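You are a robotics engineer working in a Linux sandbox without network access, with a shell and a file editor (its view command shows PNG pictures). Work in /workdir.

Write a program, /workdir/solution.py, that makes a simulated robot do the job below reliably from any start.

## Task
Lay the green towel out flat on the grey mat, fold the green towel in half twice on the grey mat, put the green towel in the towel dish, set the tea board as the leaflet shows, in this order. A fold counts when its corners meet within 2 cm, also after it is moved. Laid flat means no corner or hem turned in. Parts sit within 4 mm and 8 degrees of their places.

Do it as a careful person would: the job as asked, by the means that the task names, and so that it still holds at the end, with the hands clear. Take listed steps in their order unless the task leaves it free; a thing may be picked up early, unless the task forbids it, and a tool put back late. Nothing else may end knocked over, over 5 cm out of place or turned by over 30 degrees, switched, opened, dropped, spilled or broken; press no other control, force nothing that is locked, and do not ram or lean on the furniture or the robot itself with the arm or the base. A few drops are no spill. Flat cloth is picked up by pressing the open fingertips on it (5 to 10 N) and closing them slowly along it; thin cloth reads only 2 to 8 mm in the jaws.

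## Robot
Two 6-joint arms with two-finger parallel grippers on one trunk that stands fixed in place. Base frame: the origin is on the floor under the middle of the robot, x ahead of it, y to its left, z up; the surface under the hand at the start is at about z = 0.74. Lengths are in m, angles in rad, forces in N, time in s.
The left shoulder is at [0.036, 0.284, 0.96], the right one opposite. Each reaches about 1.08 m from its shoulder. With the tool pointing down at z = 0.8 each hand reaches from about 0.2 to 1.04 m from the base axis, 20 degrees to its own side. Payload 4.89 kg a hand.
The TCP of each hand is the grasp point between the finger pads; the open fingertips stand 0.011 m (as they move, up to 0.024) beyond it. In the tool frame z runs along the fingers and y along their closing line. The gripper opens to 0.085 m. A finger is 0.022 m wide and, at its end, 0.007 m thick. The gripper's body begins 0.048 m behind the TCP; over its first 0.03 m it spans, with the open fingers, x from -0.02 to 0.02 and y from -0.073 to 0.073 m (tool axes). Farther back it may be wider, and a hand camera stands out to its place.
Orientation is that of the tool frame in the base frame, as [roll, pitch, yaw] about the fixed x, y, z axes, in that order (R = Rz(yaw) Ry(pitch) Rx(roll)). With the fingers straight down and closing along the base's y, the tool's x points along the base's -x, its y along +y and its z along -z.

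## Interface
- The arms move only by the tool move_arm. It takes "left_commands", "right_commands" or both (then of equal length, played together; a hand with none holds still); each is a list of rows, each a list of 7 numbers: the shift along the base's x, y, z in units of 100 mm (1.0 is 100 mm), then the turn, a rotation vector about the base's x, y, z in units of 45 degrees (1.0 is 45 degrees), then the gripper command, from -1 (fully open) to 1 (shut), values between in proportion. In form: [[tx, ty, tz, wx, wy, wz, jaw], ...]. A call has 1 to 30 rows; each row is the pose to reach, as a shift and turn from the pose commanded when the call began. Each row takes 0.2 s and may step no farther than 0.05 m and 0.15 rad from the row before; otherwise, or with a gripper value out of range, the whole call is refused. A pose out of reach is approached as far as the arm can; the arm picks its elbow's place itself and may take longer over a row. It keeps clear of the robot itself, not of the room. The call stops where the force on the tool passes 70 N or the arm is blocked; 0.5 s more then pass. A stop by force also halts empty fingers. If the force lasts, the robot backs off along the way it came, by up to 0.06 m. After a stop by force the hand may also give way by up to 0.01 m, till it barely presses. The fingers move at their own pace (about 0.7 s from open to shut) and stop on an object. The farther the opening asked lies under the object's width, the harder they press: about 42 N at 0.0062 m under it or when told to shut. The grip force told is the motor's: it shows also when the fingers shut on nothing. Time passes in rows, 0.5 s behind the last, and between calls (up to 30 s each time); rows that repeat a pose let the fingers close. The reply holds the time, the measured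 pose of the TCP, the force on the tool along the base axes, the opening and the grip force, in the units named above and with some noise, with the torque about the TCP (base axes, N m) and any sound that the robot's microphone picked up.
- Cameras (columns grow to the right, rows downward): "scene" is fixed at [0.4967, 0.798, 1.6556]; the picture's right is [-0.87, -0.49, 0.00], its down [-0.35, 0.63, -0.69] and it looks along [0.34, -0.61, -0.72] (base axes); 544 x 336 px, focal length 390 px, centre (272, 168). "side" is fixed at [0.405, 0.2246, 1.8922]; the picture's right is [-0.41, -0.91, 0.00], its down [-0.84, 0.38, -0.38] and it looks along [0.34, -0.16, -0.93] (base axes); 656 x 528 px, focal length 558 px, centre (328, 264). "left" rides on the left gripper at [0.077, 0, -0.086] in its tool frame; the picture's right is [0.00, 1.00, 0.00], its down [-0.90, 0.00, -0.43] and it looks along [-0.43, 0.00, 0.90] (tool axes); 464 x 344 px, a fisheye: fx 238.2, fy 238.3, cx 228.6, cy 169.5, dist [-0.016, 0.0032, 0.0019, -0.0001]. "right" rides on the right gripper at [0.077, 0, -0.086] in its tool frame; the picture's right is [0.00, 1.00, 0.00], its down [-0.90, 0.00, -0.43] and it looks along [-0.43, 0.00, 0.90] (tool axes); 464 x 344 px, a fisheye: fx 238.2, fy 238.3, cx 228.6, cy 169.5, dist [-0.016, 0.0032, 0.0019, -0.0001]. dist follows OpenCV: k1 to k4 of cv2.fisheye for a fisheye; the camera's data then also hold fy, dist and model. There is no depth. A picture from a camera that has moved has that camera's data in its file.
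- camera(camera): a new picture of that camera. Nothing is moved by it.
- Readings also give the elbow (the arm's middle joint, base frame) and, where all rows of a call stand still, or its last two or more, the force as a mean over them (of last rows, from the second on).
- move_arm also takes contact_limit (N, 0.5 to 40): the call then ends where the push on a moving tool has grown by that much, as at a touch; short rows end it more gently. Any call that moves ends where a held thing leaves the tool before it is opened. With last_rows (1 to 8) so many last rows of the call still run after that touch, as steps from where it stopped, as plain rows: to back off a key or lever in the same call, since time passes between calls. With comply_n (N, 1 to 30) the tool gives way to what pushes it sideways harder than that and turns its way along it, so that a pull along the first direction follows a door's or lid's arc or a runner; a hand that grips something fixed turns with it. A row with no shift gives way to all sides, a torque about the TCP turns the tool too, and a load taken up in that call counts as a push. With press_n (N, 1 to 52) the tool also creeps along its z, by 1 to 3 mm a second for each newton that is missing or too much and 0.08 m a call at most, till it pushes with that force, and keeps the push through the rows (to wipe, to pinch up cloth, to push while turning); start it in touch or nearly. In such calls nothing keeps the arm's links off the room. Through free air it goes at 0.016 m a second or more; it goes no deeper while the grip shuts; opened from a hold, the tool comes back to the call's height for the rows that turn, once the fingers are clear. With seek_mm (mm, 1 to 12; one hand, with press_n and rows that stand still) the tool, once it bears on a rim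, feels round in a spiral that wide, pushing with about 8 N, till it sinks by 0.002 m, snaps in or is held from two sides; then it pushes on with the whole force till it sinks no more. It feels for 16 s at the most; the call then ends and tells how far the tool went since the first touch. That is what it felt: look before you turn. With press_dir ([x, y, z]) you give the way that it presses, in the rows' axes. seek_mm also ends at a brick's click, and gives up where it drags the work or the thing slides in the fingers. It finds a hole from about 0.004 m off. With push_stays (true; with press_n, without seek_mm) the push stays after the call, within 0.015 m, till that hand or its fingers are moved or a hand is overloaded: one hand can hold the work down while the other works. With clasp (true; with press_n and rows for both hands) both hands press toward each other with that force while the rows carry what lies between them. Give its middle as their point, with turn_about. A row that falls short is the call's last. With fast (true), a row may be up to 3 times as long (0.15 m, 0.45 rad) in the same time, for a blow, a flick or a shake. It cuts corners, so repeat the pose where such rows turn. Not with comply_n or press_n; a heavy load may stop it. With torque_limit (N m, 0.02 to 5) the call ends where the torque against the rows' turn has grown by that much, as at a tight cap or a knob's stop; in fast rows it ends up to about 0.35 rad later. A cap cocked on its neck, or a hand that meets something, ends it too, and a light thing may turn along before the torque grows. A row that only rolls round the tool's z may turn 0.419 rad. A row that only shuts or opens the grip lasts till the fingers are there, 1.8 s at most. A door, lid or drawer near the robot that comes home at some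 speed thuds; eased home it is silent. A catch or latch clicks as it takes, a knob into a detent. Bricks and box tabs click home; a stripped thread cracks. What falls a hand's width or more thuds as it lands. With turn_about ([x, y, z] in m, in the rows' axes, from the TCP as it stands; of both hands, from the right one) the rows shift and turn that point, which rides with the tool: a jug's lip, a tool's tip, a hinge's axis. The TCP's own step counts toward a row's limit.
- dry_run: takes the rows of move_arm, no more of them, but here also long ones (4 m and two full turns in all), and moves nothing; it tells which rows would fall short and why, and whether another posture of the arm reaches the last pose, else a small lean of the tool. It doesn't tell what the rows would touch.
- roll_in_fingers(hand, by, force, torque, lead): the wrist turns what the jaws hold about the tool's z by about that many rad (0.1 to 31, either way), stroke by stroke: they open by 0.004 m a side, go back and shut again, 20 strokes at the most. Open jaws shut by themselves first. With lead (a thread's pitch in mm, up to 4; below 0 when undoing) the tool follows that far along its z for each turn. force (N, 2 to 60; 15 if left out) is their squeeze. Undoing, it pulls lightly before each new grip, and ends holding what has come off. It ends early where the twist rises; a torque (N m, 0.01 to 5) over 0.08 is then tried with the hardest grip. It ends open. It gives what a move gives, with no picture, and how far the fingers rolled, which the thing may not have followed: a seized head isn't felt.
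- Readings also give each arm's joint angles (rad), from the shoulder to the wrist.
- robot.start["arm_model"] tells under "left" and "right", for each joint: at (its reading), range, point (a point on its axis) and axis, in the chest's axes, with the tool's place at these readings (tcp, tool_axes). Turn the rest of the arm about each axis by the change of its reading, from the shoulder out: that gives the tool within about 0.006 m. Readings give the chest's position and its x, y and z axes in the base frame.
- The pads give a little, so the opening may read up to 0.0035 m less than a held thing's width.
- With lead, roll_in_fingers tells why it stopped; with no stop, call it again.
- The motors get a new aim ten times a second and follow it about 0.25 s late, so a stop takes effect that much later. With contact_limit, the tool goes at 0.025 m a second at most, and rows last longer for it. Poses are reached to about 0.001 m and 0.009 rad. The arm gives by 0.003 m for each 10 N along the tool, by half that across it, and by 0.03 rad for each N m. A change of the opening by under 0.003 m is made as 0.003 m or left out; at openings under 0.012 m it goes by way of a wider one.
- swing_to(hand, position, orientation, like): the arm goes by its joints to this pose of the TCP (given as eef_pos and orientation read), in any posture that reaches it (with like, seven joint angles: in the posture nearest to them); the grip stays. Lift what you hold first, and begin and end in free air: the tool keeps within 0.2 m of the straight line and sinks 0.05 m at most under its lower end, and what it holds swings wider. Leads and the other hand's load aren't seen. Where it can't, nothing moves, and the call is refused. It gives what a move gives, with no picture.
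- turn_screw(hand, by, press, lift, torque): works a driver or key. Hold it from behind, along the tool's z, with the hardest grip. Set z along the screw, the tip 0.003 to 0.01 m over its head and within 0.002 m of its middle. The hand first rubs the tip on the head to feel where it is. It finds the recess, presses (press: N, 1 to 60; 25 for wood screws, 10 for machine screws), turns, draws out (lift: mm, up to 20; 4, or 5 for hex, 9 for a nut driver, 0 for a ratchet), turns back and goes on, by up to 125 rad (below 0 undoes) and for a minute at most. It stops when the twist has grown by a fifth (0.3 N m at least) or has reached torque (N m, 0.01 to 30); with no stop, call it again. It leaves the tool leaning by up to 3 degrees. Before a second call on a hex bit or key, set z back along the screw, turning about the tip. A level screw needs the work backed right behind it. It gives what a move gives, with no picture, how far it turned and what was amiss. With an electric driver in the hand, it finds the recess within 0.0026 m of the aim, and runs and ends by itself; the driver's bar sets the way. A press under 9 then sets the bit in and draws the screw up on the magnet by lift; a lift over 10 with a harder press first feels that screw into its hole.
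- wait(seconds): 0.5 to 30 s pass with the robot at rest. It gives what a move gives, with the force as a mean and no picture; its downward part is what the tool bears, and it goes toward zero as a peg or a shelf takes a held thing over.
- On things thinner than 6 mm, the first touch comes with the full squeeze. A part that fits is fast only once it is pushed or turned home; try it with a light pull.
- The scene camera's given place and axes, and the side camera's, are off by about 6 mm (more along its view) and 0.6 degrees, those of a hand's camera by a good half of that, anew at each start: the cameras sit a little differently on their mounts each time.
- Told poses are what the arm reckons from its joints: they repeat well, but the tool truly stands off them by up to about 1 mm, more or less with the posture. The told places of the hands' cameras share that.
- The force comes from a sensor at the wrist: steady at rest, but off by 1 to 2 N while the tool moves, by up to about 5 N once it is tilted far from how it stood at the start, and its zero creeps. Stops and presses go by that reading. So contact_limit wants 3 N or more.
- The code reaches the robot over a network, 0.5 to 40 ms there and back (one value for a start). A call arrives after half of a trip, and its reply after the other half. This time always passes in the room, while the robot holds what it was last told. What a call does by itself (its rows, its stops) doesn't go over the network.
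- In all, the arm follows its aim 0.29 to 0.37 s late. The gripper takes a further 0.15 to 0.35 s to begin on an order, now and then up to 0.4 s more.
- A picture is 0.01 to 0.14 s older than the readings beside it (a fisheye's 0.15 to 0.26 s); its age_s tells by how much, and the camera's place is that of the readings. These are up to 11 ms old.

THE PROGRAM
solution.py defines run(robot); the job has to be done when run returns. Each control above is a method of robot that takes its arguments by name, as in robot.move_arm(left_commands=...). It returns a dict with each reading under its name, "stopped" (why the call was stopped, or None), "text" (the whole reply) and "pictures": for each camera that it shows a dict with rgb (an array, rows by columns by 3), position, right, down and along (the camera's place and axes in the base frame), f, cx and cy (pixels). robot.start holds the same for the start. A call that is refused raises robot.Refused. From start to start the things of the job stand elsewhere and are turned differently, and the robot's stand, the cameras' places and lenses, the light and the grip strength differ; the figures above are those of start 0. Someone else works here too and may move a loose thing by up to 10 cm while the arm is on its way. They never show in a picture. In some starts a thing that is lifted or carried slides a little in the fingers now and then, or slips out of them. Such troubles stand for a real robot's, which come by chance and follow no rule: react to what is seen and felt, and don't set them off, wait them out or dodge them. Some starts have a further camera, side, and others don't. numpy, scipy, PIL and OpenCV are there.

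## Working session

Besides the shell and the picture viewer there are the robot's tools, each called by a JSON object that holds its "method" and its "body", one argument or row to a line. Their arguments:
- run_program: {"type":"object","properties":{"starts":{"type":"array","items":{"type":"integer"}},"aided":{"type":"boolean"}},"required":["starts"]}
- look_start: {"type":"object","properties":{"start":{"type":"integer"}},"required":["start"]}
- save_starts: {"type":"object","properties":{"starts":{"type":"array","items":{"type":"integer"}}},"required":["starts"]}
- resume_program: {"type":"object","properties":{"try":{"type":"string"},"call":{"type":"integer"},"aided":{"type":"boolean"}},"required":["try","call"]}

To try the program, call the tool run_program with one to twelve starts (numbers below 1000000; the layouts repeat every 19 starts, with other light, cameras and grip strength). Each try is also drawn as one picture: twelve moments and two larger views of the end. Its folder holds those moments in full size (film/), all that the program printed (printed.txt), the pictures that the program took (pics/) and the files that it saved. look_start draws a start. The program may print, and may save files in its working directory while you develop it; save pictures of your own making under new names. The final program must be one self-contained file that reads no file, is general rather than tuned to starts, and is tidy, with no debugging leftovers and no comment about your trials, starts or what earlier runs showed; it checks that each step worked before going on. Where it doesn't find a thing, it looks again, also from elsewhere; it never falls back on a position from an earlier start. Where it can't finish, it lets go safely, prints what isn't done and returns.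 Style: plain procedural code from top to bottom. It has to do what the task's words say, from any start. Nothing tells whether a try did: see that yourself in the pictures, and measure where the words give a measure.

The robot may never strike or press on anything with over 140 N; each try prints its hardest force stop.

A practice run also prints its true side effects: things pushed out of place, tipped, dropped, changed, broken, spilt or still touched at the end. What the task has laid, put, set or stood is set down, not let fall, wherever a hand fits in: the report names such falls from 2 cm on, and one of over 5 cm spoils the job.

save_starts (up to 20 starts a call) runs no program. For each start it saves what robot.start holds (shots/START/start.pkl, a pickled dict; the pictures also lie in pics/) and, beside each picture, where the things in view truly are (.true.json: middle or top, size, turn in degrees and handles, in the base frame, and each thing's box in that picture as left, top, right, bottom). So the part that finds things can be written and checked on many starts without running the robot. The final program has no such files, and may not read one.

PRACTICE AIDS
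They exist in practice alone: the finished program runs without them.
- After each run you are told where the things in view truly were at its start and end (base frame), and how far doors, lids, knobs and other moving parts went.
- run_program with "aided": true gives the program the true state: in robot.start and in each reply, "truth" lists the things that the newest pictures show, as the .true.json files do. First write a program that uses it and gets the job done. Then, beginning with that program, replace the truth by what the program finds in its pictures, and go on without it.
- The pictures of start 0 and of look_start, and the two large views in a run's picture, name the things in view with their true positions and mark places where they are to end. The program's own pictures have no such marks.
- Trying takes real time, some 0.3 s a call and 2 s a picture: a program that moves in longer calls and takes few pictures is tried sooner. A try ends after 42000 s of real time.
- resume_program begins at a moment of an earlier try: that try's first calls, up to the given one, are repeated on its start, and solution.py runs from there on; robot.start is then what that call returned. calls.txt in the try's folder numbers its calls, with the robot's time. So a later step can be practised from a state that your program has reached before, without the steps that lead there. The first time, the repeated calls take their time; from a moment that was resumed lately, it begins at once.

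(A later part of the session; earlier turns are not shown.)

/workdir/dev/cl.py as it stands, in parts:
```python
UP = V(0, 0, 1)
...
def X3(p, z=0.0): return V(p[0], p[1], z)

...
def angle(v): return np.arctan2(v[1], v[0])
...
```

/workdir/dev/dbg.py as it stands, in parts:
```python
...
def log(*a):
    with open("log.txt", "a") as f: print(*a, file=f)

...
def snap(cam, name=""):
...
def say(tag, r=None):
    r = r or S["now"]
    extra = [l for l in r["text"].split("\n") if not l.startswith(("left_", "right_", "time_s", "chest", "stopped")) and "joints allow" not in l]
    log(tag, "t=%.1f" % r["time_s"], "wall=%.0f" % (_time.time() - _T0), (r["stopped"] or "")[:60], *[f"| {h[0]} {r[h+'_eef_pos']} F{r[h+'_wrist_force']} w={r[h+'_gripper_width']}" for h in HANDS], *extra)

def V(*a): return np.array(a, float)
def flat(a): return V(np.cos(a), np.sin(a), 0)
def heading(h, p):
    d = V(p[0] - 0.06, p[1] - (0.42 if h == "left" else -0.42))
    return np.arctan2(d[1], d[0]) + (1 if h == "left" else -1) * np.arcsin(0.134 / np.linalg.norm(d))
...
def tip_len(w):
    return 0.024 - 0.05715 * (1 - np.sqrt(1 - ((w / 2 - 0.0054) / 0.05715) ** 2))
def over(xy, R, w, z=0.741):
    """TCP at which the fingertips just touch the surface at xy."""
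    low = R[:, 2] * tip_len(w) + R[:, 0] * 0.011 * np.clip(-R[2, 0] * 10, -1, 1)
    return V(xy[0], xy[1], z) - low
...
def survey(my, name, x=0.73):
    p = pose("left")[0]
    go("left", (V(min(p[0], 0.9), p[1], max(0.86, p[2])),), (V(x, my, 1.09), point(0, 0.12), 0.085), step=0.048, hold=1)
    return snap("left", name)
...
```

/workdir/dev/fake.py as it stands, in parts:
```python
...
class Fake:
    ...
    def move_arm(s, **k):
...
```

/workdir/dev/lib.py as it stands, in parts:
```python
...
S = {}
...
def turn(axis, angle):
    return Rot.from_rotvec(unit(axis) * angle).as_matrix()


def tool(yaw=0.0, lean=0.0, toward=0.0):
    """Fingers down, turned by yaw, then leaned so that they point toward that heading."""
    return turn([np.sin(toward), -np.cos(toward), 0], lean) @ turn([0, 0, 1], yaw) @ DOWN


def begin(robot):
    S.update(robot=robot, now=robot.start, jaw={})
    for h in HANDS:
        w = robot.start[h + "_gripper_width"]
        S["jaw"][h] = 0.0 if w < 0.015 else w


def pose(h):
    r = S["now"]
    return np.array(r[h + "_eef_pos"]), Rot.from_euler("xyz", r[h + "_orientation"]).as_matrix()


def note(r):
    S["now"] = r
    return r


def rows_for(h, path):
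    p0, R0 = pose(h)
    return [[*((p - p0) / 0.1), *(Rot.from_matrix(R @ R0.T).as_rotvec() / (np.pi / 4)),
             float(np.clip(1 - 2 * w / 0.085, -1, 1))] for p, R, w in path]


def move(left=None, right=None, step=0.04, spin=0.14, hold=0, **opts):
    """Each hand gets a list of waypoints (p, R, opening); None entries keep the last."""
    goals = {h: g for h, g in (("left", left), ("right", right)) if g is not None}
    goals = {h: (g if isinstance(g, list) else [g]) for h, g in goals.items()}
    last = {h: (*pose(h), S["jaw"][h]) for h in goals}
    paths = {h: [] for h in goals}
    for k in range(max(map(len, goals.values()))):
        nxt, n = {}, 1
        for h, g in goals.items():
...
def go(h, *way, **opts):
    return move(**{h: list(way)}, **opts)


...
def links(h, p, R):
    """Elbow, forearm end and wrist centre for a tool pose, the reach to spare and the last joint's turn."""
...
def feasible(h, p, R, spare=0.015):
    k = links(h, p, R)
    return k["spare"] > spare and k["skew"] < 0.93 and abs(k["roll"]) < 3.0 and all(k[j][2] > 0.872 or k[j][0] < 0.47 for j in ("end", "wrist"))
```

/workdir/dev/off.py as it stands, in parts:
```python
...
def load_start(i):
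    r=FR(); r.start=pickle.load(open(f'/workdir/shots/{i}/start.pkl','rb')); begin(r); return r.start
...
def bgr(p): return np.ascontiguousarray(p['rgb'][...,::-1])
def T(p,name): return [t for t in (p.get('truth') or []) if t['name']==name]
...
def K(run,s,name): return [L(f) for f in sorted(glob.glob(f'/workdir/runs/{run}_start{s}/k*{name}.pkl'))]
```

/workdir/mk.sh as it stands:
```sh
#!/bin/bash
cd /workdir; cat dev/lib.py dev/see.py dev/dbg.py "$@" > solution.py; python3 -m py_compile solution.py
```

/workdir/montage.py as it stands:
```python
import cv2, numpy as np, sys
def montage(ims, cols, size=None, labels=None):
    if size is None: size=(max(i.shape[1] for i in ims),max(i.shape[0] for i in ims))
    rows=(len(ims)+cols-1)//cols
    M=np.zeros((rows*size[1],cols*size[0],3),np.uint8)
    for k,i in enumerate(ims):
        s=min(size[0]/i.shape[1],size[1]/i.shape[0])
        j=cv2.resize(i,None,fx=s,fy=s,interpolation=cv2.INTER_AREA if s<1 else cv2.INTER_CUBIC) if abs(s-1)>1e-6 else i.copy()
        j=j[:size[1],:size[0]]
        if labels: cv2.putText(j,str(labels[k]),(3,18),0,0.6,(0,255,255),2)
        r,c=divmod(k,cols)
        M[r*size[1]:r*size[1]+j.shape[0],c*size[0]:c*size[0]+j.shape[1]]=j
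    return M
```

```bash
cd /workdir; cat dev/px.py dev/e7.py dev/e8.py dev/off.py dev/fake.py dev/stub.py; cat v/layouts.txt | head -60
```

```text
def wrench(h):
    return V(*S["now"][h + "_wrist_force"]), V(*S["now"][h + "_torque"])

def pin(jobs, force=7, z=0.744):
    """jobs: hand -> dict(q inner pad face xy, out, R, w, still, step (height of inner over outer finger), level)."""
    def tilted(j, w):
        return turn(np.cross(UP, j["out"]), min(0.3, j.get("step", 0) / (w + 0.007)) + j.get("trim", 0)) @ j["R"]
    def aim(h, j, w, dz):
        R = tilted(j, w)
        c = X3(j["q"]) + j["out"] * (j["w"] / 2 - j["still"] * (j["w"] - w) / 2)
        return over(c, R, w, z + dz), R, w
    move(**{h: [aim(h, j, j["w"], 0.035), aim(h, j, j["w"], 0.004)] for h, j in jobs.items()}, step=0.045, hold=2)
    zero = {h: wrench(h) for h in jobs}
    move(**{h: [(None,)] for h in jobs}, hold=3, press_n=force, press_dir=[0, 0, -1])
    for k in range(4):
        share = {h: -((wrench(h)[1] - zero[h][1]) @ np.cross(UP, j["out"])) / (max(2, (wrench(h)[0] - zero[h][0])[2]) * (j["w"] / 2 + 0.0035)) for h, j in jobs.items()}
        log("   share(out+)", {h[0]: (round(share[h], 2), round((wrench(h)[0] - zero[h][0])[2], 1), round(jobs[h].get("trim", 0), 3), round(pose(h)[0][2], 4)) for h in jobs})
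        todo = [h for h, j in jobs.items() if j.get("level") and abs(share[h]) > 0.45]
        if not todo or k == 3: break
        for h in todo: jobs[h]["trim"] = jobs[h].get("trim", 0) - 0.014 * np.clip(share[h], -1, 1)
        move(**{h: [(None, tilted(j, j["w"]))] for h, j in jobs.items()}, hold=3, press_n=force, press_dir=[0, 0, -1])
    base = {h: pose(h)[0] - aim(h, j, j["w"], 0)[0] for h, j in jobs.items()}
    def row(h, j, t):
        p, R, w = aim(h, j, j["w"] * (1 - t), 0)
        return p + base[h], R, w
    move(**{h: [row(h, j, t) for t in np.arange(1, 11) / 10] for h, j in jobs.items()}, hold=2, press_n=force, press_dir=[0, 0, -1])
    shut = {h: S["now"][h + "_gripper_width"] for h in jobs}
    move(**{h: [(pose(h)[0] + [0, 0, 0.025],)] for h in jobs})
    for h, j in jobs.items():
        log("RESULT", h[0], j["tag"], "shut", shut[h], "lifted", S["now"][h + "_gripper_width"])
        snap(h, "lifted")

def run(robot):
    begin(robot)
    n = which()
    my = take_heap()
    air_diagonal(my)
    lay_triangle(my)
    pic = lay_sheet(my, 0.04, 0.032)
    y = my - 0.4 * max(0, my - 0.37)
    pic = slide(my, pic, V(0.785, y))
    c = box(outline(pic, (0.81, my)))
    w, a, tilt = {0: (0.04, 0.03, 0), 1: (0.04, 0.03, 0.5), 3: (0.035, 0.022, 0), 5: (0.035, 0.022, 0.5), 6: (0.04, 0.04, 0.5)}.get(n, (0.04, 0.03, 0.3))
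    pic = fold(my, dict(right=c[0], left=c[3]), dict(right=V(0.775, y - SIDE / 2, 0), left=V(0.775, y + SIDE / 2, 0)), w, a, tilt, "one")
    c = box(outline(pic, (0.81, my)))
    ye = min(c[3][1], 0.43)
    pic = fold(my, dict(right=c[0], left=c[1]), dict(right=V(c[0][0], ye, 0), left=V(c[0][0] + 0.16, ye, 0)), 0.048, 0.034, tilt, "two", least=0.42)

def run(robot):
    begin(robot)
    S["my"] = my = 0.37
    kinds = [("sym40", dict(w=.04, a=.049, still=0)), ("still40", dict(w=.04, a=.049, still=1)), ("sym30", dict(w=.03, a=.039, still=0)),
             ("lev30", dict(w=.03, a=.039, still=0, level=1)), ("edge25", dict(w=.035, a=.025, still=1, step=0.0012, level=1)), ("edge35", dict(w=.045, a=.035, still=1, step=0.0012, level=1)),
             ("lev24", dict(w=.024, a=.032, still=0, level=1))]
    spots_l = [(1, 2, 0.3), (1, 2, 0.62), (1, 2, 0.94), (2, 3, 0.4), (2, 3, 0.7), (2, 3, 0.94), (1, 2, 0.06)]
    spots_r = [(0, 1, 0.55), (0, 1, 0.3), (3, 0, 0.94), (3, 0, 0.7), (0, 1, 0.42), (0, 1, 0.16), (3, 0, 0.5)]
    for (tag, kind), sl, sr in zip(kinds, spots_l, spots_r):
        snap("side", "before")
        c = S["own"] * [1, 1, 0]
        jobs = {}
        for h, (i, k, f) in (("left", sl), ("right", sr)):
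            u = unit(c[k] - c[i]); inward = np.cross(UP, u)
            q = c[i] + (c[k] - c[i]) * f + inward * kind["a"]
            R = across(h, X3(q, 0.76), inward)
            if abs(links(h, X3(q, 0.76), R)["roll"]) > 2.5: R = R @ turn(UP, np.pi)
            jobs[h] = dict(kind, q=q, out=-inward, R=R, tag=f"{tag} lean {np.arccos(-R[2, 2]):.2f}")
        move(**{h: [(pose(h)[0] * [1, 1, 0] + [0, 0, max(pose(h)[0][2], 0.82)],), (X3(j["q"], 0.82), j["R"])] for h, j in jobs.items()}, step=0.048)
        pin(jobs)
        move(**{h: [(pose(h)[0] - [0, 0, 0.022],)] for h in jobs})
        move(**{h: [(None,)] for h in jobs}, hold=2, press_n=5, press_dir=[0, 0, -1])
        move(**{h: [(pose(h)[0] + j["out"] * j["still"] * j["w"] / 2 * t, None, j["w"] * t) for t in np.arange(1, 7) / 6] for h, j in jobs.items()}, hold=2, press_n=5, press_dir=[0, 0, -1])
    move(right=[(pose("right")[0] + [0, 0, 0.05],), (V(0.55, my - 0.33, 0.98), point(0.8, 0.3))])
    survey(my, "end")
import sys, pickle, glob, json
sys.path.insert(0,'/workdir'); sys.path.insert(0,'/workdir/dev')
from lib import *
from montage import montage
class FR: pass
def load_start(i):
    r=FR(); r.start=pickle.load(open(f'/workdir/shots/{i}/start.pkl','rb')); begin(r); return r.start
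def tri(obs):
    A=np.zeros((3,3)); b=np.zeros(3)
    for pic,uv in obs:
        d=rays(pic,uv); M=np.eye(3)-np.outer(d,d); A+=M; b+=M@pic['position']
    return np.linalg.solve(A,b)
def L(f): return pickle.load(open(f,'rb'))
def bgr(p): return np.ascontiguousarray(p['rgb'][...,::-1])
def T(p,name): return [t for t in (p.get('truth') or []) if t['name']==name]
def topview(p,x0,x1,y0,y1,res=0.001,z=0.742):
    X,Y=np.meshgrid(np.arange(x1,x0,-res),np.arange(y1,y0,-res),indexing='ij')
    uv=project(p,np.stack([X,Y,np.full_like(X,z)],-1)).astype(np.float32)
    return cv2.remap(bgr(p),uv[...,0],uv[...,1],cv2.INTER_CUBIC)
def marked(p):
    im=bgr(p).copy()
    for t in T(p,'green towel'):
        for c in t['own_corners']: cv2.circle(im,tuple(project(p,c).astype(int)),4,(0,0,255),1)
    return im
def top(p,my,res=0.001):
    q=dict(p); q['rgb']=marked(p)[...,::-1]
    return topview(q,0.56,1.08,my-0.26,my+0.26,res)
MY={i:0.37 for i in range(19)}; MY.update({6:.27,8:.27,7:.47,12:.47,9:.42,17:.42,16:.32})
exec(open('/workdir/dev/see.py').read())
def show(p,my,res=0.0014,half=0.28,z=0.742,cx=0.81):
    """top view (x up, y left) with outline, vertices (yellow) and true corners (red)"""
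    im=topview(p,cx-half,cx+half,my-half,my+half,res,z)
    px=lambda q:(int(round((my+half-q[1])/res)),int(round((cx+half-q[0])/res)))
    try:
        rim=outline(p,(cx,my),z)
        for v in vertices(rim):
            cv2.circle(im,px(v['p']),2,(0,255,255),-1); cv2.putText(im,'%d'%np.degrees(v['angle']),px(v['p']+[.005,-.005]),0,0.35,(0,255,255),1)
        cv2.putText(im,'%.3f'%(cv2.contourArea(rim.astype(np.float32))/0.09),(3,im.shape[0]-6),0,0.5,(255,255,255),1)
    except Exception as e: print(e)
    for t in T(p,'green towel'):
        for c in t['own_corners']: cv2.circle(im,px(c),4,(0,0,255) if c[2]<0.752 else (255,0,255),1)
    return im
def crop(p,size=300):
    im=marked(p); t=T(p,'green towel')
    if t:
        uv=project(p,np.array(t[0]['own_corners'])); c=(uv.min(0)+uv.max(0))/2; h=max(60,(uv.max(0)-uv.min(0)).max()*0.7); k=size/2/h
        im=cv2.warpAffine(im,np.array([[k,0,size/2-c[0]*k],[0,k,size/2-c[1]*k]]),(size,size),flags=cv2.INTER_CUBIC)
    return im
def K(run,s,name): return [L(f) for f in sorted(glob.glob(f'/workdir/runs/{run}_start{s}/k*{name}.pkl'))]
"""Kinematic stand-in for the robot: runs solution.py offline to catch errors in paths."""
import sys, pickle, json, glob, os, numpy as np
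from scipy.spatial.transform import Rotation as Rot
def segd(a,b,c,d):
    t=np.linspace(0,1,9)[:,None]; return np.linalg.norm((a+(b-a)*t)[:,None]-(c+(d-c)*t)[None],axis=-1).min()
class Fake:
    class Refused(Exception): pass
    def __init__(s, i, g, t0=None):
        s.start = pickle.load(open(f'/workdir/shots/{i}/start.pkl','rb')); s.g=g
        th={}
        for f in glob.glob(f'/workdir/shots/{i}/pics/*.true.json'):
            for t in json.load(open(f))['things']: th[(t['name'],str(t.get('centre',t.get('top'))))]=t
        s.start['truth']=list(th.values()); s.now=dict(s.start); s.held=None; s.gap=(9,); s.spare={'left':(9,),'right':(9,)}; s.n=0
    def caps(s,h,p,R):
        k=s.g['links'](h,p,R); b=np.array([.06,.42 if h=='left' else -.42,.96]); m=k['end']+k['across']*.134
        s.spare[h]=min(s.spare[h],(round(k['spare'],3),s.n))
        return [(b,k['elbow'],.06),(k['elbow'],k['end'],.05),(k['end'],m,.05),(m,k['wrist'],.05),(k['wrist'],p-.06*R[:,2],.045),(p-.06*R[:,2],p,.012)]
    def move_arm(s, **k):
        n=dict(s.now); s.n+=1; P={}
        N=len(k.get('left_commands') or k.get('right_commands'))
        for h in ('left','right'):
            rows=k.get(h+'_commands'); p0=np.array(n[h+'_eef_pos']); R0=Rot.from_euler('xyz',n[h+'_orientation'])
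            P[h]=[(p0,R0.as_matrix())]*N
            if rows:
                a=np.array([[0]*7]+rows,float); f=3 if k.get('fast') else 1
                assert len(rows)<=30 and np.linalg.norm(np.diff(a[:,:3],axis=0),axis=1).max()<=0.5*f
                P[h]=[(p0+r[:3]*.1,(Rot.from_rotvec(r[3:6]*np.pi/4)*R0).as_matrix()) for r in a[1:]]
                n[h+'_eef_pos']=P[h][-1][0].round(4).tolist()
                n[h+'_orientation']=Rot.from_matrix(P[h][-1][1]).as_euler('xyz').tolist()
                n[h+'_gripper_width']=max(0.0015,(1-a[-1,6])*.0425); n['time_s']=s.now['time_s']+.2*len(rows)+.5
                if a[-1,6]>.9 and s.now[h+'_gripper_width']>0.01: s.held=h
        for l,r in zip(P['left'],P['right']):
            A,B=s.caps('left',*l),s.caps('right',*r)
            s.gap=min(s.gap,min((round(segd(a[0],a[1],b[0],b[1])-a[2]-b[2],3),s.n,i,j) for i,a in enumerate(A) for j,b in enumerate(B)))
        if s.held:
            p=np.array(n[s.held+'_eef_pos'])
            for t in n['truth']:
                if t['name']=='green towel': t['own_corners']=(np.array([[0,0,-(.41 if p[2]>1.35 else .16)],[.05,0,-.15],[0,.05,-.1],[0,0,0]])+p).tolist()
        s.now=n; return n
    def camera(s, camera): return s.now
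    def wait(s, seconds): return s.now
if __name__=='__main__':
    os.makedirs('/tmp/fake',exist_ok=True); os.chdir('/tmp/fake')
    for i in map(int,sys.argv[1:]):
        if os.path.exists('log.txt'): os.remove('log.txt')
        g={}; exec(compile(open('/workdir/solution.py').read(),'solution.py','exec'),g); r=Fake(i,g)
        if os.path.exists('/workdir/dev/stub.py'): exec(open('/workdir/dev/stub.py').read(),g)
        try: g['run'](r); print(i,'ok',round(r.now['time_s']),'gap',[float(x) for x in r.gap],'spare',{h:[float(x) for x in v] for h,v in r.spare.items()})
        except Exception as e:
            import traceback; print(i,repr(e),[f.line[:70] for f in traceback.extract_tb(e.__traceback__)[1:4]]); print(open('log.txt').read().split('\n')[-2][:300])
_k=[0]
def outline(pic, c, **k):
    _k[0]+=1; my=c[1]; y = my - 0.4 * max(0, my - 0.37)
    A=V(0.60,my-0.2); P=[A,A+0.3*flat(1.36-.6)[:2],A+.424*flat(1.36)[:2]]
    if _k[0]>1:
        x0,x1={2:(0.58,0.87),3:(0.627,0.944),4:(0.615,0.775)}.get(_k[0],(0.615,0.775)); y0,y1=y-.158,y+.158
        P=[V(x0,y0),V(x1,y0),V(x1,y1),V(x0,y1)]
    n=len(P)
    return np.concatenate([np.linspace(P[i],P[(i+1)%n],int(np.linalg.norm(P[i]-P[(i+1)%n])*1000),endpoint=False) for i in range(n)])
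_snap=snap
def snap(cam,name=""):
    p=_snap(cam,name); my=S["my"]; y = my - 0.4 * max(0, my - 0.37)
    if name=="one_top": S["own"]=np.array([[.775,y-.158,.742],[.775,y+.158,.742],[0,0,.8],[0,0,.8]])
    if name=="two_top": S["own"]=np.array([[.775,min(y+.158,.43),.742]]*2+[[0,0,.8],[0,0,.8]])
    return p
== 0 [0.5228, 0.2013, 1.0197] [0.6637, -0.3459, 1.021] [0.0002, 0.0, 0.9601] [('scene', (336, 544), [0.5, 0.8, 1.66], 390.0), ('side', (528, 656), [0.4, 0.22, 1.89], 558.3)]
    clay teapot (0.761, -0.162, 0.766) [0.106, 0.059, 0.052] -94.0  
    green towel (0.973, -0.197, 0.758)   0.32 0.798
    grey mat (0.81, 0.37, 0.741) [0.42, 0.42] -90.0  
    tasting cup (0.64, -0.26, 0.757) [0.046, 0.046, 0.034] -64.0  
    tasting cup (0.642, -0.185, 0.757) [0.046, 0.046, 0.034] -84.0  
    tasting cup (0.653, -0.111, 0.757) [0.046, 0.046, 0.034] 87.0  
    tea board (0.643, 0.024, 0.75) [0.176, 0.138, 0.021] 92.0  
    tea strainer (0.716, -0.289, 0.759) [0.041, 0.041, 0.039] -172.0  
    teapot lid (0.779, -0.257, 0.756) [0.043, 0.043, 0.032] -94.0  
    towel dish (0.885, 0.027, 0.744) [0.194, 0.194] -90.0  
== 1 [0.5703, 0.277, 1.0251] [0.6738, -0.3602, 1.0594] [-0.0, 0.0, 0.9601] [('scene', (336, 544), [1.31, 0.65, 1.57], 289.9), ('side', (528, 656), [0.17, 0.91, 1.17], 535.9)]
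    clay teapot (0.734, -0.101, 0.766) [0.106, 0.059, 0.052] -88.0  
    green towel (0.935, -0.209, 0.76)   0.28 0.805
    grey mat (0.81, 0.37, 0.741) [0.42, 0.42] -90.0  
    tasting cup (0.624, -0.267, 0.757) [0.046, 0.046, 0.034] 140.0  
    tasting cup (0.64, -0.066, 0.757) [0.046, 0.046, 0.034] 58.0  
    tasting cup (0.653, -0.192, 0.757) [0.046, 0.046, 0.034] -93.0  
    tea board (0.672, 0.113, 0.751) [0.176, 0.138, 0.021] 94.0  
    tea strainer (0.711, -0.262, 0.759) [0.041, 0.041, 0.039] -79.0  
    teapot lid (0.781, -0.259, 0.756) [0.043, 0.043, 0.032] -95.0  
    towel dish (0.885, 0.027, 0.744) [0.194, 0.194] -90.0  
== 2 [0.6114, 0.2508, 1.0759] [0.653, -0.3156, 1.0419] [0.0, 0.0, 0.96] [('scene', (336, 544), [0.14, 1.12, 1.62], 461.6), ('side', (528, 656), [0.56, 0.08, 1.9], 622.6)]
    clay teapot (0.712, -0.158, 0.766) [0.106, 0.059, 0.052] -95.0  
    green towel (0.919, -0.218, 0.76)   0.26 0.803
    grey mat (0.81, 0.37, 0.741) [0.42, 0.42] -90.0  
    tasting cup (0.616, -0.28, 0.757) [0.046, 0.046, 0.034] -101.0  
    tasting cup (0.63, -0.193, 0.757) [0.046, 0.046, 0.034] 175.0  
    tasting cup (0.636, -0.12, 0.757) [0.046, 0.046, 0.034] -82.0  
    tea board (0.671, 0.03, 0.75) [0.176, 0.138, 0.021] -100.0  
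    tea strainer (0.71, -0.261, 0.759) [0.041, 0.041, 0.039] -91.0  
    teapot lid (0.784, -0.267, 0.756) [0.043, 0.043, 0.032] -69.0  
    towel dish (0.885, 0.027, 0.744) [0.194, 0.194] -90.0  
== 3 [0.6881, 0.2365, 0.9908] [0.6745, -0.3747, 1.0565] [-0.0001, 0.0001, 0.9601] [('scene', (336, 544), [1.29, 0.41, 1.73], 292.1), ('side', (528, 656), [0.35, -0.29, 2.18], 725.3)]
    clay teapot (0.71, -0.15, 0.766) [0.106, 0.059, 0.052] -102.0  
    green towel (0.945, -0.203, 0.764)   0.25 0.812
    grey mat (0.81, 0.37, 0.741) [0.42, 0.42] -90.0  
    tasting cup (0.619, -0.171, 0.757) [0.046, 0.046, 0.034] -87.0  
    tasting cup (0.625, -0.101, 0.757) [0.046, 0.046, 0.034] -92.0  
    tasting cup (0.635, -0.269, 0.757) [0.046, 0.046, 0.034] -79.0  
    tea board (0.668, 0.039, 0.75) [0.176, 0.138, 0.021] -86.0  
    tea strainer (0.72, -0.275, 0.759) [0.041, 0.041, 0.039] 125.0  
    teapot lid (0.804, -0.28, 0.756) [0.043, 0.043, 0.032] -96.0  
    towel dish (0.885, 0.027, 0.744) [0.194, 0.194] -90.0  
    towel dish (0.885, 0.027, 0.75) [0.205, 0.205, 0.02] -90.0  
== 4 [0.6177, 0.1899, 1.0841] [0.3894, -0.6265, 0.9921] [-0.0, -0.0001, 0.96] [('scene', (336, 544), [0.35, -0.68, 1.78], 461.6), ('side', (528, 656), [0.55, 0.07, 2.05], 679.8)]
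    clay teapot (0.705, -0.164, 0.766) [0.106, 0.059, 0.052] -89.0  
    green towel (0.939, -0.207, 0.761)   0.26 0.806
    grey mat (0.81, 0.37, 0.741) [0.42, 0.42] -90.0  
    tasting cup (0.618, -0.295, 0.757) [0.046, 0.046, 0.034] -125.0  
    tasting cup (0.618, -0.191, 0.757) [0.046, 0.046, 0.034] -73.0  
    tasting cup (0.666, -0.065, 0.757) [0.046, 0.046, 0.034] -114.0  
    tea board (0.676, 0.118, 0.751) [0.176, 0.138, 0.021] -179.0  
    tea strainer (0.696, -0.266, 0.759) [0.041, 0.041, 0.039] -53.0  
    teapot lid (0.778, -0.276, 0.756) [0.043, 0.043, 0.032] -174.0  
    towel dish (0.885, 0.027, 0.744) [0.194, 0.194] -90.0  
== 5 [0.5573, 0.2157, 1.0167] [0.536, -0.281, 1.0721] [-0.0, 0.0, 0.96] [('scene', (336, 544), [0.63, -0.49, 1.69], 351.0), ('side', (528, 656), [0.56, 0.26, 1.89], 545.7)]
    clay teapot (0.726, -0.144, 0.766) [0.106, 0.059, 0.052] 94.0  
    green towel (0.935, -0.214, 0.759)   0.26 0.804
    grey mat (0.81, 0.37, 0.741) [0.42, 0.42] -90.0  
```

View /workdir/start0/pics/000_side.png

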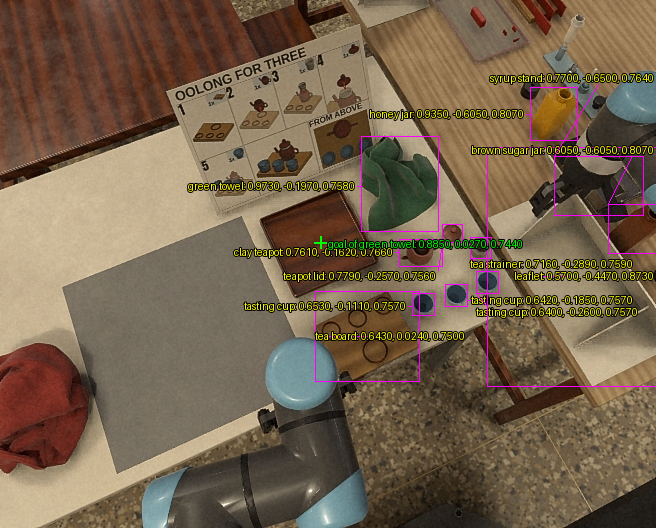

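```bash
cd /workdir; ls runs; sed -n 44,66p runs/009_start6/calls.txt | cut -c1-150; grep -E "towel (one|two)" runs/009_start6/log.txt | cut -c1-220; ls runs/009_start6 | head -50 | tr '\n' ' '
```

```text
002_start0
003_start2
003_start7
003_start8
004_start0
004_start1
004_start3
004_start5
004_start6
004_start9
005_start0
005_start1
005_start12
005_start3
005_start5
005_start6
006_start6
007_start0
007_start1
007_start12
007_start3
007_start5
007_start6
008_start0
008_start1
008_start12
008_start3
008_start5
008_start6
009_start0
009_start1
009_start12
009_start3
009_start5
009_start6
010_start0
44 89.5 s camera
45 89.5 s camera
46 93.1 s move_arm
47 93.1 s camera
48 93.1 s camera
49 93.2 s camera
50 95.6 s move_arm
51 95.6 s camera
52 95.6 s camera
53 97.2 s move_arm
54 97.2 s camera
55 97.2 s camera
56 100.7 s move_arm
57 104.2 s move_arm
58 104.2 s camera
59 107.7 s move_arm
60 108.9 s move_arm
61 108.9 s camera
62 108.9 s camera
63 111.5 s move_arm
64 112.4 s move_arm
65 112.4 s camera
66 112.4 s camera
   towel one_top open 0.6 own [[0.786, 0.114, 0.747], [0.783, 0.422, 0.754], [0.625, 0.433, 0.848], [0.624, 0.119, 0.847]] top 0.862
   towel one_top open 0.6 own [[0.786, 0.114, 0.747], [0.783, 0.422, 0.754], [0.625, 0.433, 0.848], [0.624, 0.119, 0.847]] top 0.862
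   towel one_top open 0.6 own [[0.786, 0.114, 0.747], [0.783, 0.422, 0.754], [0.625, 0.433, 0.848], [0.624, 0.119, 0.847]] top 0.862
   towel one_placed open 0.51 own [[0.786, 0.114, 0.747], [0.783, 0.422, 0.754], [0.742, 0.43, 0.751], [0.743, 0.118, 0.747]] top 0.768
   towel one_placed open 0.51 own [[0.786, 0.114, 0.747], [0.783, 0.422, 0.754], [0.742, 0.43, 0.751], [0.743, 0.118, 0.747]] top 0.768
   towel one_opened open 0.51 own [[0.786, 0.114, 0.748], [0.783, 0.422, 0.754], [0.749, 0.424, 0.775], [0.759, 0.119, 0.766]] top 0.775
   towel one_opened open 0.51 own [[0.786, 0.114, 0.748], [0.783, 0.422, 0.754], [0.749, 0.424, 0.775], [0.759, 0.119, 0.766]] top 0.775
   towel one open 0.51 own [[0.786, 0.114, 0.748], [0.783, 0.422, 0.754], [0.774, 0.43, 0.756], [0.762, 0.118, 0.765]] top 0.765
   towel two_top open 0.34 own [[0.681, 0.208, 0.742], [0.783, 0.423, 0.753], [0.779, 0.424, 0.756], [0.75, 0.278, 0.851]] top 0.862
   towel two_top open 0.34 own [[0.681, 0.208, 0.742], [0.783, 0.423, 0.753], [0.779, 0.424, 0.756], [0.75, 0.278, 0.851]] top 0.862
   towel two_top open 0.34 own [[0.681, 0.208, 0.742], [0.783, 0.423, 0.753], [0.779, 0.424, 0.756], [0.75, 0.277, 0.851]] top 0.862
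   towel two_placed open 0.33 own [[0.69, 0.21, 0.742], [0.782, 0.423, 0.754], [0.778, 0.423, 0.757], [0.695, 0.284, 0.753]] top 0.767
   towel two_placed open 0.33 own [[0.69, 0.21, 0.742], [0.782, 0.423, 0.754], [0.778, 0.423, 0.757], [0.695, 0.284, 0.753]] top 0.767
   towel two_opened open 0.33 own [[0.691, 0.209, 0.746], [0.783, 0.422, 0.754], [0.778, 0.423, 0.757], [0.692, 0.302, 0.762]] top 0.779
   towel two_opened open 0.33 own [[0.691, 0.209, 0.746], [0.783, 0.422, 0.754], [0.778, 0.423, 0.757], [0.692, 0.302, 0.762]] top 0.779
   towel two open 0.33 own [[0.691, 0.209, 0.746], [0.783, 0.422, 0.754], [0.778, 0.423, 0.757], [0.699, 0.291, 0.78]] top 0.78
calls.txt film film.png k001_left_bell.pkl k002_right_hang.pkl k003_left_triangle.pkl k004_left_pressed.pkl k005_left_lifted.pkl k006_side_sheet.pkl k007_left_flat.pkl k008_left_slid.pkl k009_left_pressed.pkl k010_right_pressed.pkl k011_left_lifted.pkl k012_right_lifted.pkl k013_right_one_top.pkl k014_side_one_top.pkl k015_left_one_top.pkl k016_left_one_placed.pkl k017_right_one_placed.pkl k018_left_one_opened.pkl k019_right_one_opened.pkl k020_left_one.pkl k021_left_pressed.pkl k022_right_pressed.pkl k023_left_lifted.pkl k024_right_lifted.pkl k025_right_two_top.pkl k026_side_two_top.pkl k027_left_two_top.pkl k028_left_two_placed.pkl k029_right_two_placed.pkl k030_left_two_opened.pkl k031_right_two_opened.pkl k032_left_two.pkl log.txt pics printed.txt solution.py 
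```

```bash
cd /workdir; cat > /tmp/a.py <<'E'
exec(open('/workdir/dev/off.py').read())
ims=[]
for n in ['left_one_placed','left_one_opened','right_one_opened','left_one']:
    p=K('009',6,n)[0]; ims.append(bgr(p))
cv2.imwrite('/workdir/v/a.png',np.vstack([np.hstack(ims[:2]),np.hstack(ims[2:])]))
print(T(p,'green towel'))
E
python3 /tmp/a.py
```

```text
[{'name': 'green towel', 'centre': [0.707, 0.272, 0.744], 'corners': [[0.629, 0.116, 0.742], [0.786, 0.114, 0.748], [0.783, 0.422, 0.754], [0.629, 0.431, 0.742]], 'top_z': 0.765, 'own_corners': [[0.786, 0.114, 0.748], [0.783, 0.422, 0.754], [0.774, 0.43, 0.756], [0.762, 0.118, 0.765]], 'lies_open': 0.51}]
```

View /workdir/v/a.png

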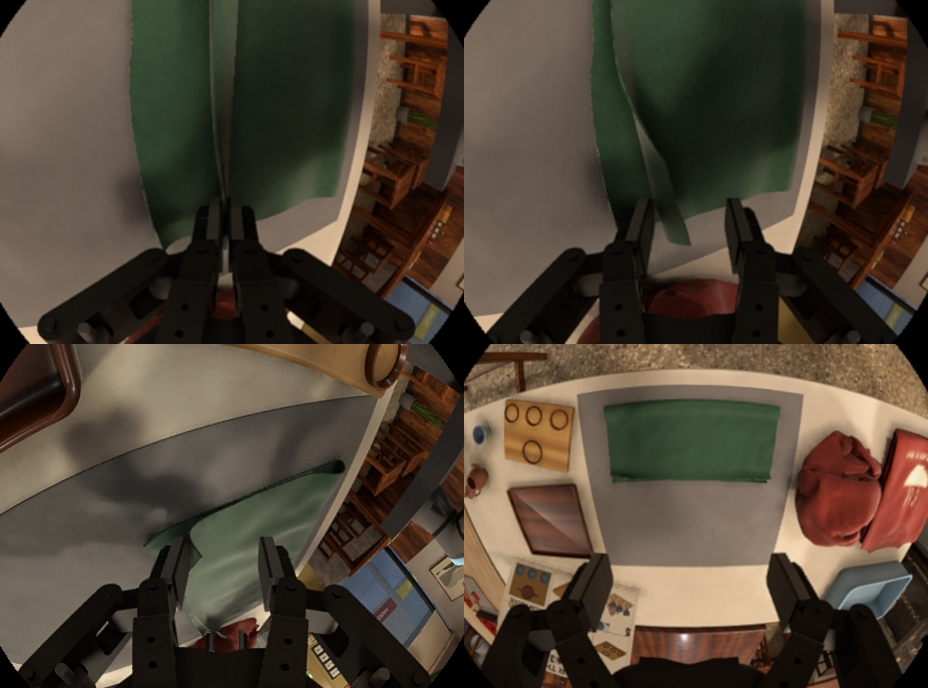

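```bash
cd /workdir; python3 - <<'E'
s=open('dev/lib.py').read()
a=s.index('def move('); b=s.index('def go(')
new='''def between(h, a, b, t, twist=0.0):
    rv = Rot.from_matrix(b[1] @ a[1].T).as_rotvec()
    return (a[0] + (b[0] - a[0]) * t, Rot.from_rotvec(rv * t).as_matrix() @ a[1] @ turn([0, 0, 1], twist * t),
            a[2] + (b[2] - a[2]) * t)


def unwinding(h, a, b):
    """The whole turn about the tool's z, if any, that keeps the last joint off its stop between two poses."""
    rolls = [links(h, *between(h, a, b, t)[:2])["roll"] for t in np.linspace(0, 1, 9)]
    return rolls[-1] - np.unwrap(rolls)[-1]


def move(left=None, right=None, step=0.045, spin=0.14, hold=0, **opts):
    """Each hand gets a list of waypoints (p, R, opening); None entries keep the last."""
    goals = {h: g for h, g in (("left", left), ("right", right)) if g is not None}
    goals = {h: (g if isinstance(g, list) else [g]) for h, g in goals.items()}
    last = {h: (*pose(h), S["jaw"][h]) for h in goals}
    paths = {h: [] for h in goals}
    for k in range(max(map(len, goals.values()))):
        nxt, twist, n = {}, {}, 1
        for h, g in goals.items():
            w = tuple(g[min(k, len(g) - 1)]) + (None,) * 3
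            nxt[h] = tuple(last[h][i] if w[i] is None else w[i] for i in range(3))
            twist[h] = unwinding(h, last[h], nxt[h])
            turned = between(h, last[h], nxt[h], 0.01, twist[h])[1] @ last[h][1].T
            n = max(n, np.linalg.norm(nxt[h][0] - last[h][0]) / step, 100 * Rot.from_matrix(turned).magnitude() / spin)
        n = int(np.ceil(n))
        for h in goals:
            paths[h] += [between(h, last[h], nxt[h], t, twist[h]) for t in np.arange(1, n + 1) / n]
        last = nxt
    for h in goals:
        paths[h] += [paths[h][-1]] * hold
    for h in goals:
        for p, R, _ in paths[h]:
            if not feasible(h, p, R, 0.0):
                log("INFEASIBLE", h, p.round(3), {k: np.round(v, 3).tolist() for k, v in links(h, p, R).items() if k not in ("elbow", "across")})
                raise RuntimeError("infeasible path")
    total = len(paths[h])
    for i in range(0, total, 30):
        r = note(S["robot"].move_arm(**{h + "_commands": rows_for(h, paths[h][i:i + 30]) for h in goals}, **opts))
        for h in goals:
            S["jaw"][h] = paths[h][i:i + 30][-1][2]
        if r["stopped"]:
            break
        if "out of reach" in r["text"]:
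            say("SHORT")
            raise RuntimeError("short")
    return r


'''
open('dev/lib.py','w').write(s[:a]+new+s[b:])
E
cat > /tmp/a.py <<'E'
exec(open('/workdir/dev/off.py').read())
load_start(0)
p=np.array([.7,.3,.8])
for y in (0,.5): print(links('left',p,tool(0)@turn([0,0,1],y))['roll'])
a=(p,tool(2.5),0);b=(p,tool(-2.0),0)
tw=unwinding('left',a,b); print(tw,[round(links('left',*between('left',a,b,t,tw)[:2])['roll'],2) for t in np.linspace(0,1,7)])
E
python3 /tmp/a.py
```

```text
-0.02192868910200635
-0.5219286891015064
-6.283185307179586 [np.float64(2.48), np.float64(-2.46), np.float64(-1.12), np.float64(0.23), np.float64(1.57), np.float64(2.92), np.float64(-2.02)]
```

```bash
cd /workdir; sed -i 's/return rolls\[-1\] - np.unwrap(rolls)\[-1\]/return np.unwrap(rolls)[-1] - rolls[-1]/' dev/lib.py; python3 /tmp/a.py | tail -1
cat > dev/px.py <<'E'

def wrench(h):
    return V(*S["now"][h + "_wrist_force"]), V(*S["now"][h + "_torque"])

def doze(h, edge, out, a, w, step, yaw=np.pi / 2, still=1.0, force=7, z=0.7425, level=False, rows=10, lean=0.0, tag="", lift=0.05):
    """edge: point of the hem; out: unit vector off the cloth; a: inner pad face's distance from the hem; step: inner tip above the outer."""
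    R0 = tool(angle(out) + yaw)
    if lean:
        side = np.cross(UP, out); side *= np.sign(side @ flat(heading(h, edge)))
        R0 = tool(angle(out) + yaw, lean, angle(side))
    q = X3(edge) - out * a
    trim = [0.0]
    def aim(ww, dz):
        R = turn(np.cross(UP, out), min(0.16, step / (ww + 0.007)) + trim[0]) @ R0
        return over(q + out * (w / 2 - still * (w - ww) / 2), R, w, z + dz), R, ww
    p = pose(h)[0]
    go(h, (V(p[0], p[1], max(p[2], 0.80)),), aim(w, 0.05), aim(w, 0.006), hold=1)
    go(h, aim(w, 0.004), hold=2)
    F0, T0 = wrench(h)
    go(h, (None,), hold=3, press_n=force, press_dir=[0, 0, -1])
    for k in range(4):
        F, T = wrench(h)
        share = -((T - T0) @ np.cross(UP, out)) / (max(2, (F - F0)[2]) * (w / 2 + 0.0035))
        log("   share(out+) %.2f F %.1f trim %.3f tipz %.4f" % (share, (F - F0)[2], trim[0], (pose(h)[0] + pose(h)[1][:, 2] * tip_len(w))[2]))
        if not level or abs(share) < 0.5 or k == 3: break
        trim[0] -= 0.6e-3 / w * np.clip(share, -1, 1)
        go(h, (None, aim(w, 0)[1]), hold=3, press_n=force, press_dir=[0, 0, -1])
    snap(h, "pressed")
    base = pose(h)[0] - aim(w, 0)[0]
    t0 = S["now"]["time_s"]
    go(h, *[(aim(w * (1 - t), 0)[0] + base, *aim(w * (1 - t), 0)[1:]) for t in np.arange(1, rows + 1) / rows], hold=2, press_n=force, press_dir=[0, 0, -1])
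    shut, dt = S["now"][h + "_gripper_width"], S["now"]["time_s"] - t0
    snap(h, "shut")
    go(h, (pose(h)[0] + [0, 0, lift],), hold=1)
    log("RESULT", h[0], tag, dict(a=a, w=w, step=step, still=still, F=force, lev=level), "shut", shut, "lifted", S["now"][h + "_gripper_width"], "dt %.1f" % dt)
    snap(h, "lifted")
    return lambda: undoze(h, out, w, still, lift)

def undoze(h, out, w, still, lift):
    go(h, (pose(h)[0] - [0, 0, lift - 0.002],))
    go(h, (None,), hold=2, press_n=4, press_dir=[0, 0, -1])
    go(h, *[(pose(h)[0] + out * still * w / 2 * t, None, w * t) for t in np.arange(1, 7) / 6], hold=2, press_n=4, press_dir=[0, 0, -1])
    snap(h, "opened")
E
cat > dev/e9.py <<'E'

def run(robot):
    begin(robot)
    S["my"] = my = 0.27
    doze("left", V(0.629, 0.36), V(-1, 0, 0), 0.04, 0.048, 0.002, yaw=-np.pi / 2, tag="crease")()
    doze("left", V(0.70, 0.115), V(0, -1, 0), 0.055, 0.065, 0.0026, level=True, tag="short")()
    doze("left", V(0.70, 0.428), V(0, 1, 0), 0.04, 0.05, 0.0026, yaw=-np.pi / 2, level=True, tag="short")()
    doze("left", V(0.70, 0.23), V(0, -1, 0), 0.08, 0.08, 0.0, still=0, force=10, tag="middle")()
    survey(my, "end")
E
./mk.sh dev/cl.py dev/px.py dev/e9.py
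```

```text
6.283185307179586 [np.float64(2.48), np.float64(1.73), np.float64(0.98), np.float64(0.23), np.float64(-0.52), np.float64(-1.27), np.float64(-2.02)]
```

{"method": "resume_program", "body": {
  "try": "runs/009_start6",
  "call": 58,
  "aided": true
}}

```text
start 6: the program ran to its end; ended at 179 s after 53 calls; force stops 0; side effects: none; picture: runs/011_start6/film.png
truly, at the start (base frame, m): green towel middle [0.919, -0.318, 0.76], its own corners [[0.963, -0.247, 0.741], [0.989, -0.376, 0.741], [0.889, -0.307, 0.781], [0.885, -0.214, 0.741]], 26% lying open; grey mat top [0.81, 0.27, 0.741], turned -90.0 degrees; towel dish top [0.885, -0.073, 0.744], turned -90.0 degrees; tea board middle [0.666, -0.048, 0.75], turned -106.0 degrees; clay teapot middle [0.742, -0.265, 0.766], turned -26.0 degrees; tea strainer middle [0.716, -0.382, 0.759], turned -162.0 degrees; teapot lid middle [0.785, -0.356, 0.756], turned -94.0 degrees; tasting cup middle [0.634, -0.205, 0.757], turned -9.0 degrees; tasting cup middle [0.625, -0.331, 0.757], turned -89.0 degrees; tasting cup middle [0.627, -0.394, 0.757], turned -4.0 degrees; leaflet middle [0.57, -0.546, 0.873], turned 0.0 degrees; brown sugar jar middle [0.605, -0.705, 0.807], turned 0.0 degrees; towel dish middle [0.885, -0.073, 0.75], turned -90.0 degrees
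truly, at the end (base frame, m): green towel middle [0.703, 0.24, 0.747], its own corners [[0.78, 0.096, 0.742], [0.778, 0.38, 0.755], [0.76, 0.388, 0.752], [0.782, 0.131, 0.754]], 46% lying open; grey mat top [0.81, 0.27, 0.741], turned -90.0 degrees; towel dish top [0.885, -0.073, 0.744], turned -90.0 degrees; tea board middle [0.666, -0.048, 0.75], turned -106.0 degrees; clay teapot middle [0.742, -0.265, 0.766], turned -26.0 degrees; tea strainer middle [0.716, -0.382, 0.759], turned -162.0 degrees; teapot lid middle [0.785, -0.356, 0.756], turned -94.0 degrees; tasting cup middle [0.634, -0.205, 0.757], turned -9.0 degrees; tasting cup middle [0.625, -0.331, 0.757], turned -89.0 degrees; tasting cup middle [0.627, -0.394, 0.757], turned -4.0 degrees; towel dish middle [0.885, -0.073, 0.75], turned -90.0 degrees; red staff t-shirt middle [0.786, 0.594, 0.786], its own corners (two of the hem, then the upper outer ends) [[0.829, 0.692, 0.742], [0.811, 0.66, 0.741], [0.747, 0.69, 0.77], [0.761, 0.69, 0.744]], the middle of its top edge [0.764, 0.535, 0.818], 12% lying open
```

```bash
cd /workdir; grep -E "share|RESULT" runs/011_start6/log.txt; cat > dev/pv.py <<'E'
import sys
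exec(open('/workdir/dev/off.py').read())
run,s=sys.argv[1:3]; names=sys.argv[3].split(',')
cols=[[cv2.resize(bgr(p)[60:300,90:374],None,fx=0.85,fy=0.85,interpolation=cv2.INTER_AREA) for p in K(run,s,n)] for n in names]
n=max(map(len,cols)); z=np.zeros_like(cols[0][0])
cv2.imwrite('/workdir/v/a.png',np.vstack([np.hstack([c[i] if i<len(c) else z for c in cols]) for i in range(n)]))
E
python3 dev/pv.py 011 6 pressed,shut,lifted,opened
```

```text
   share(out+) 0.53 F 9.6 trim 0.000 tipz 0.7422
RESULT l crease {'a': 0.04, 'w': 0.048, 'step': 0.002, 'still': 1.0, 'F': 7, 'lev': False} shut 0.0036 lifted 0.0036 dt 3.6
   share(out+) 0.94 F 8.0 trim 0.000 tipz 0.7422
   share(out+) 0.59 F 7.1 trim -0.009 tipz 0.7422
   share(out+) -0.36 F 7.0 trim -0.014 tipz 0.7422
RESULT l short {'a': 0.055, 'w': 0.065, 'step': 0.0026, 'still': 1.0, 'F': 7, 'lev': True} shut 0.0099 lifted 0.0099 dt 3.0
   share(out+) 0.52 F 8.1 trim 0.000 tipz 0.7424
   share(out+) 0.15 F 6.8 trim -0.006 tipz 0.7424
RESULT l short {'a': 0.04, 'w': 0.05, 'step': 0.0026, 'still': 1.0, 'F': 7, 'lev': True} shut 0.0 lifted 0.0 dt 3.0
   share(out+) -0.09 F 9.7 trim 0.000 tipz 0.7429
RESULT l middle {'a': 0.08, 'w': 0.08, 'step': 0.0, 'still': 0, 'F': 10, 'lev': False} shut 0.006 lifted 0.002 dt 10.0
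```

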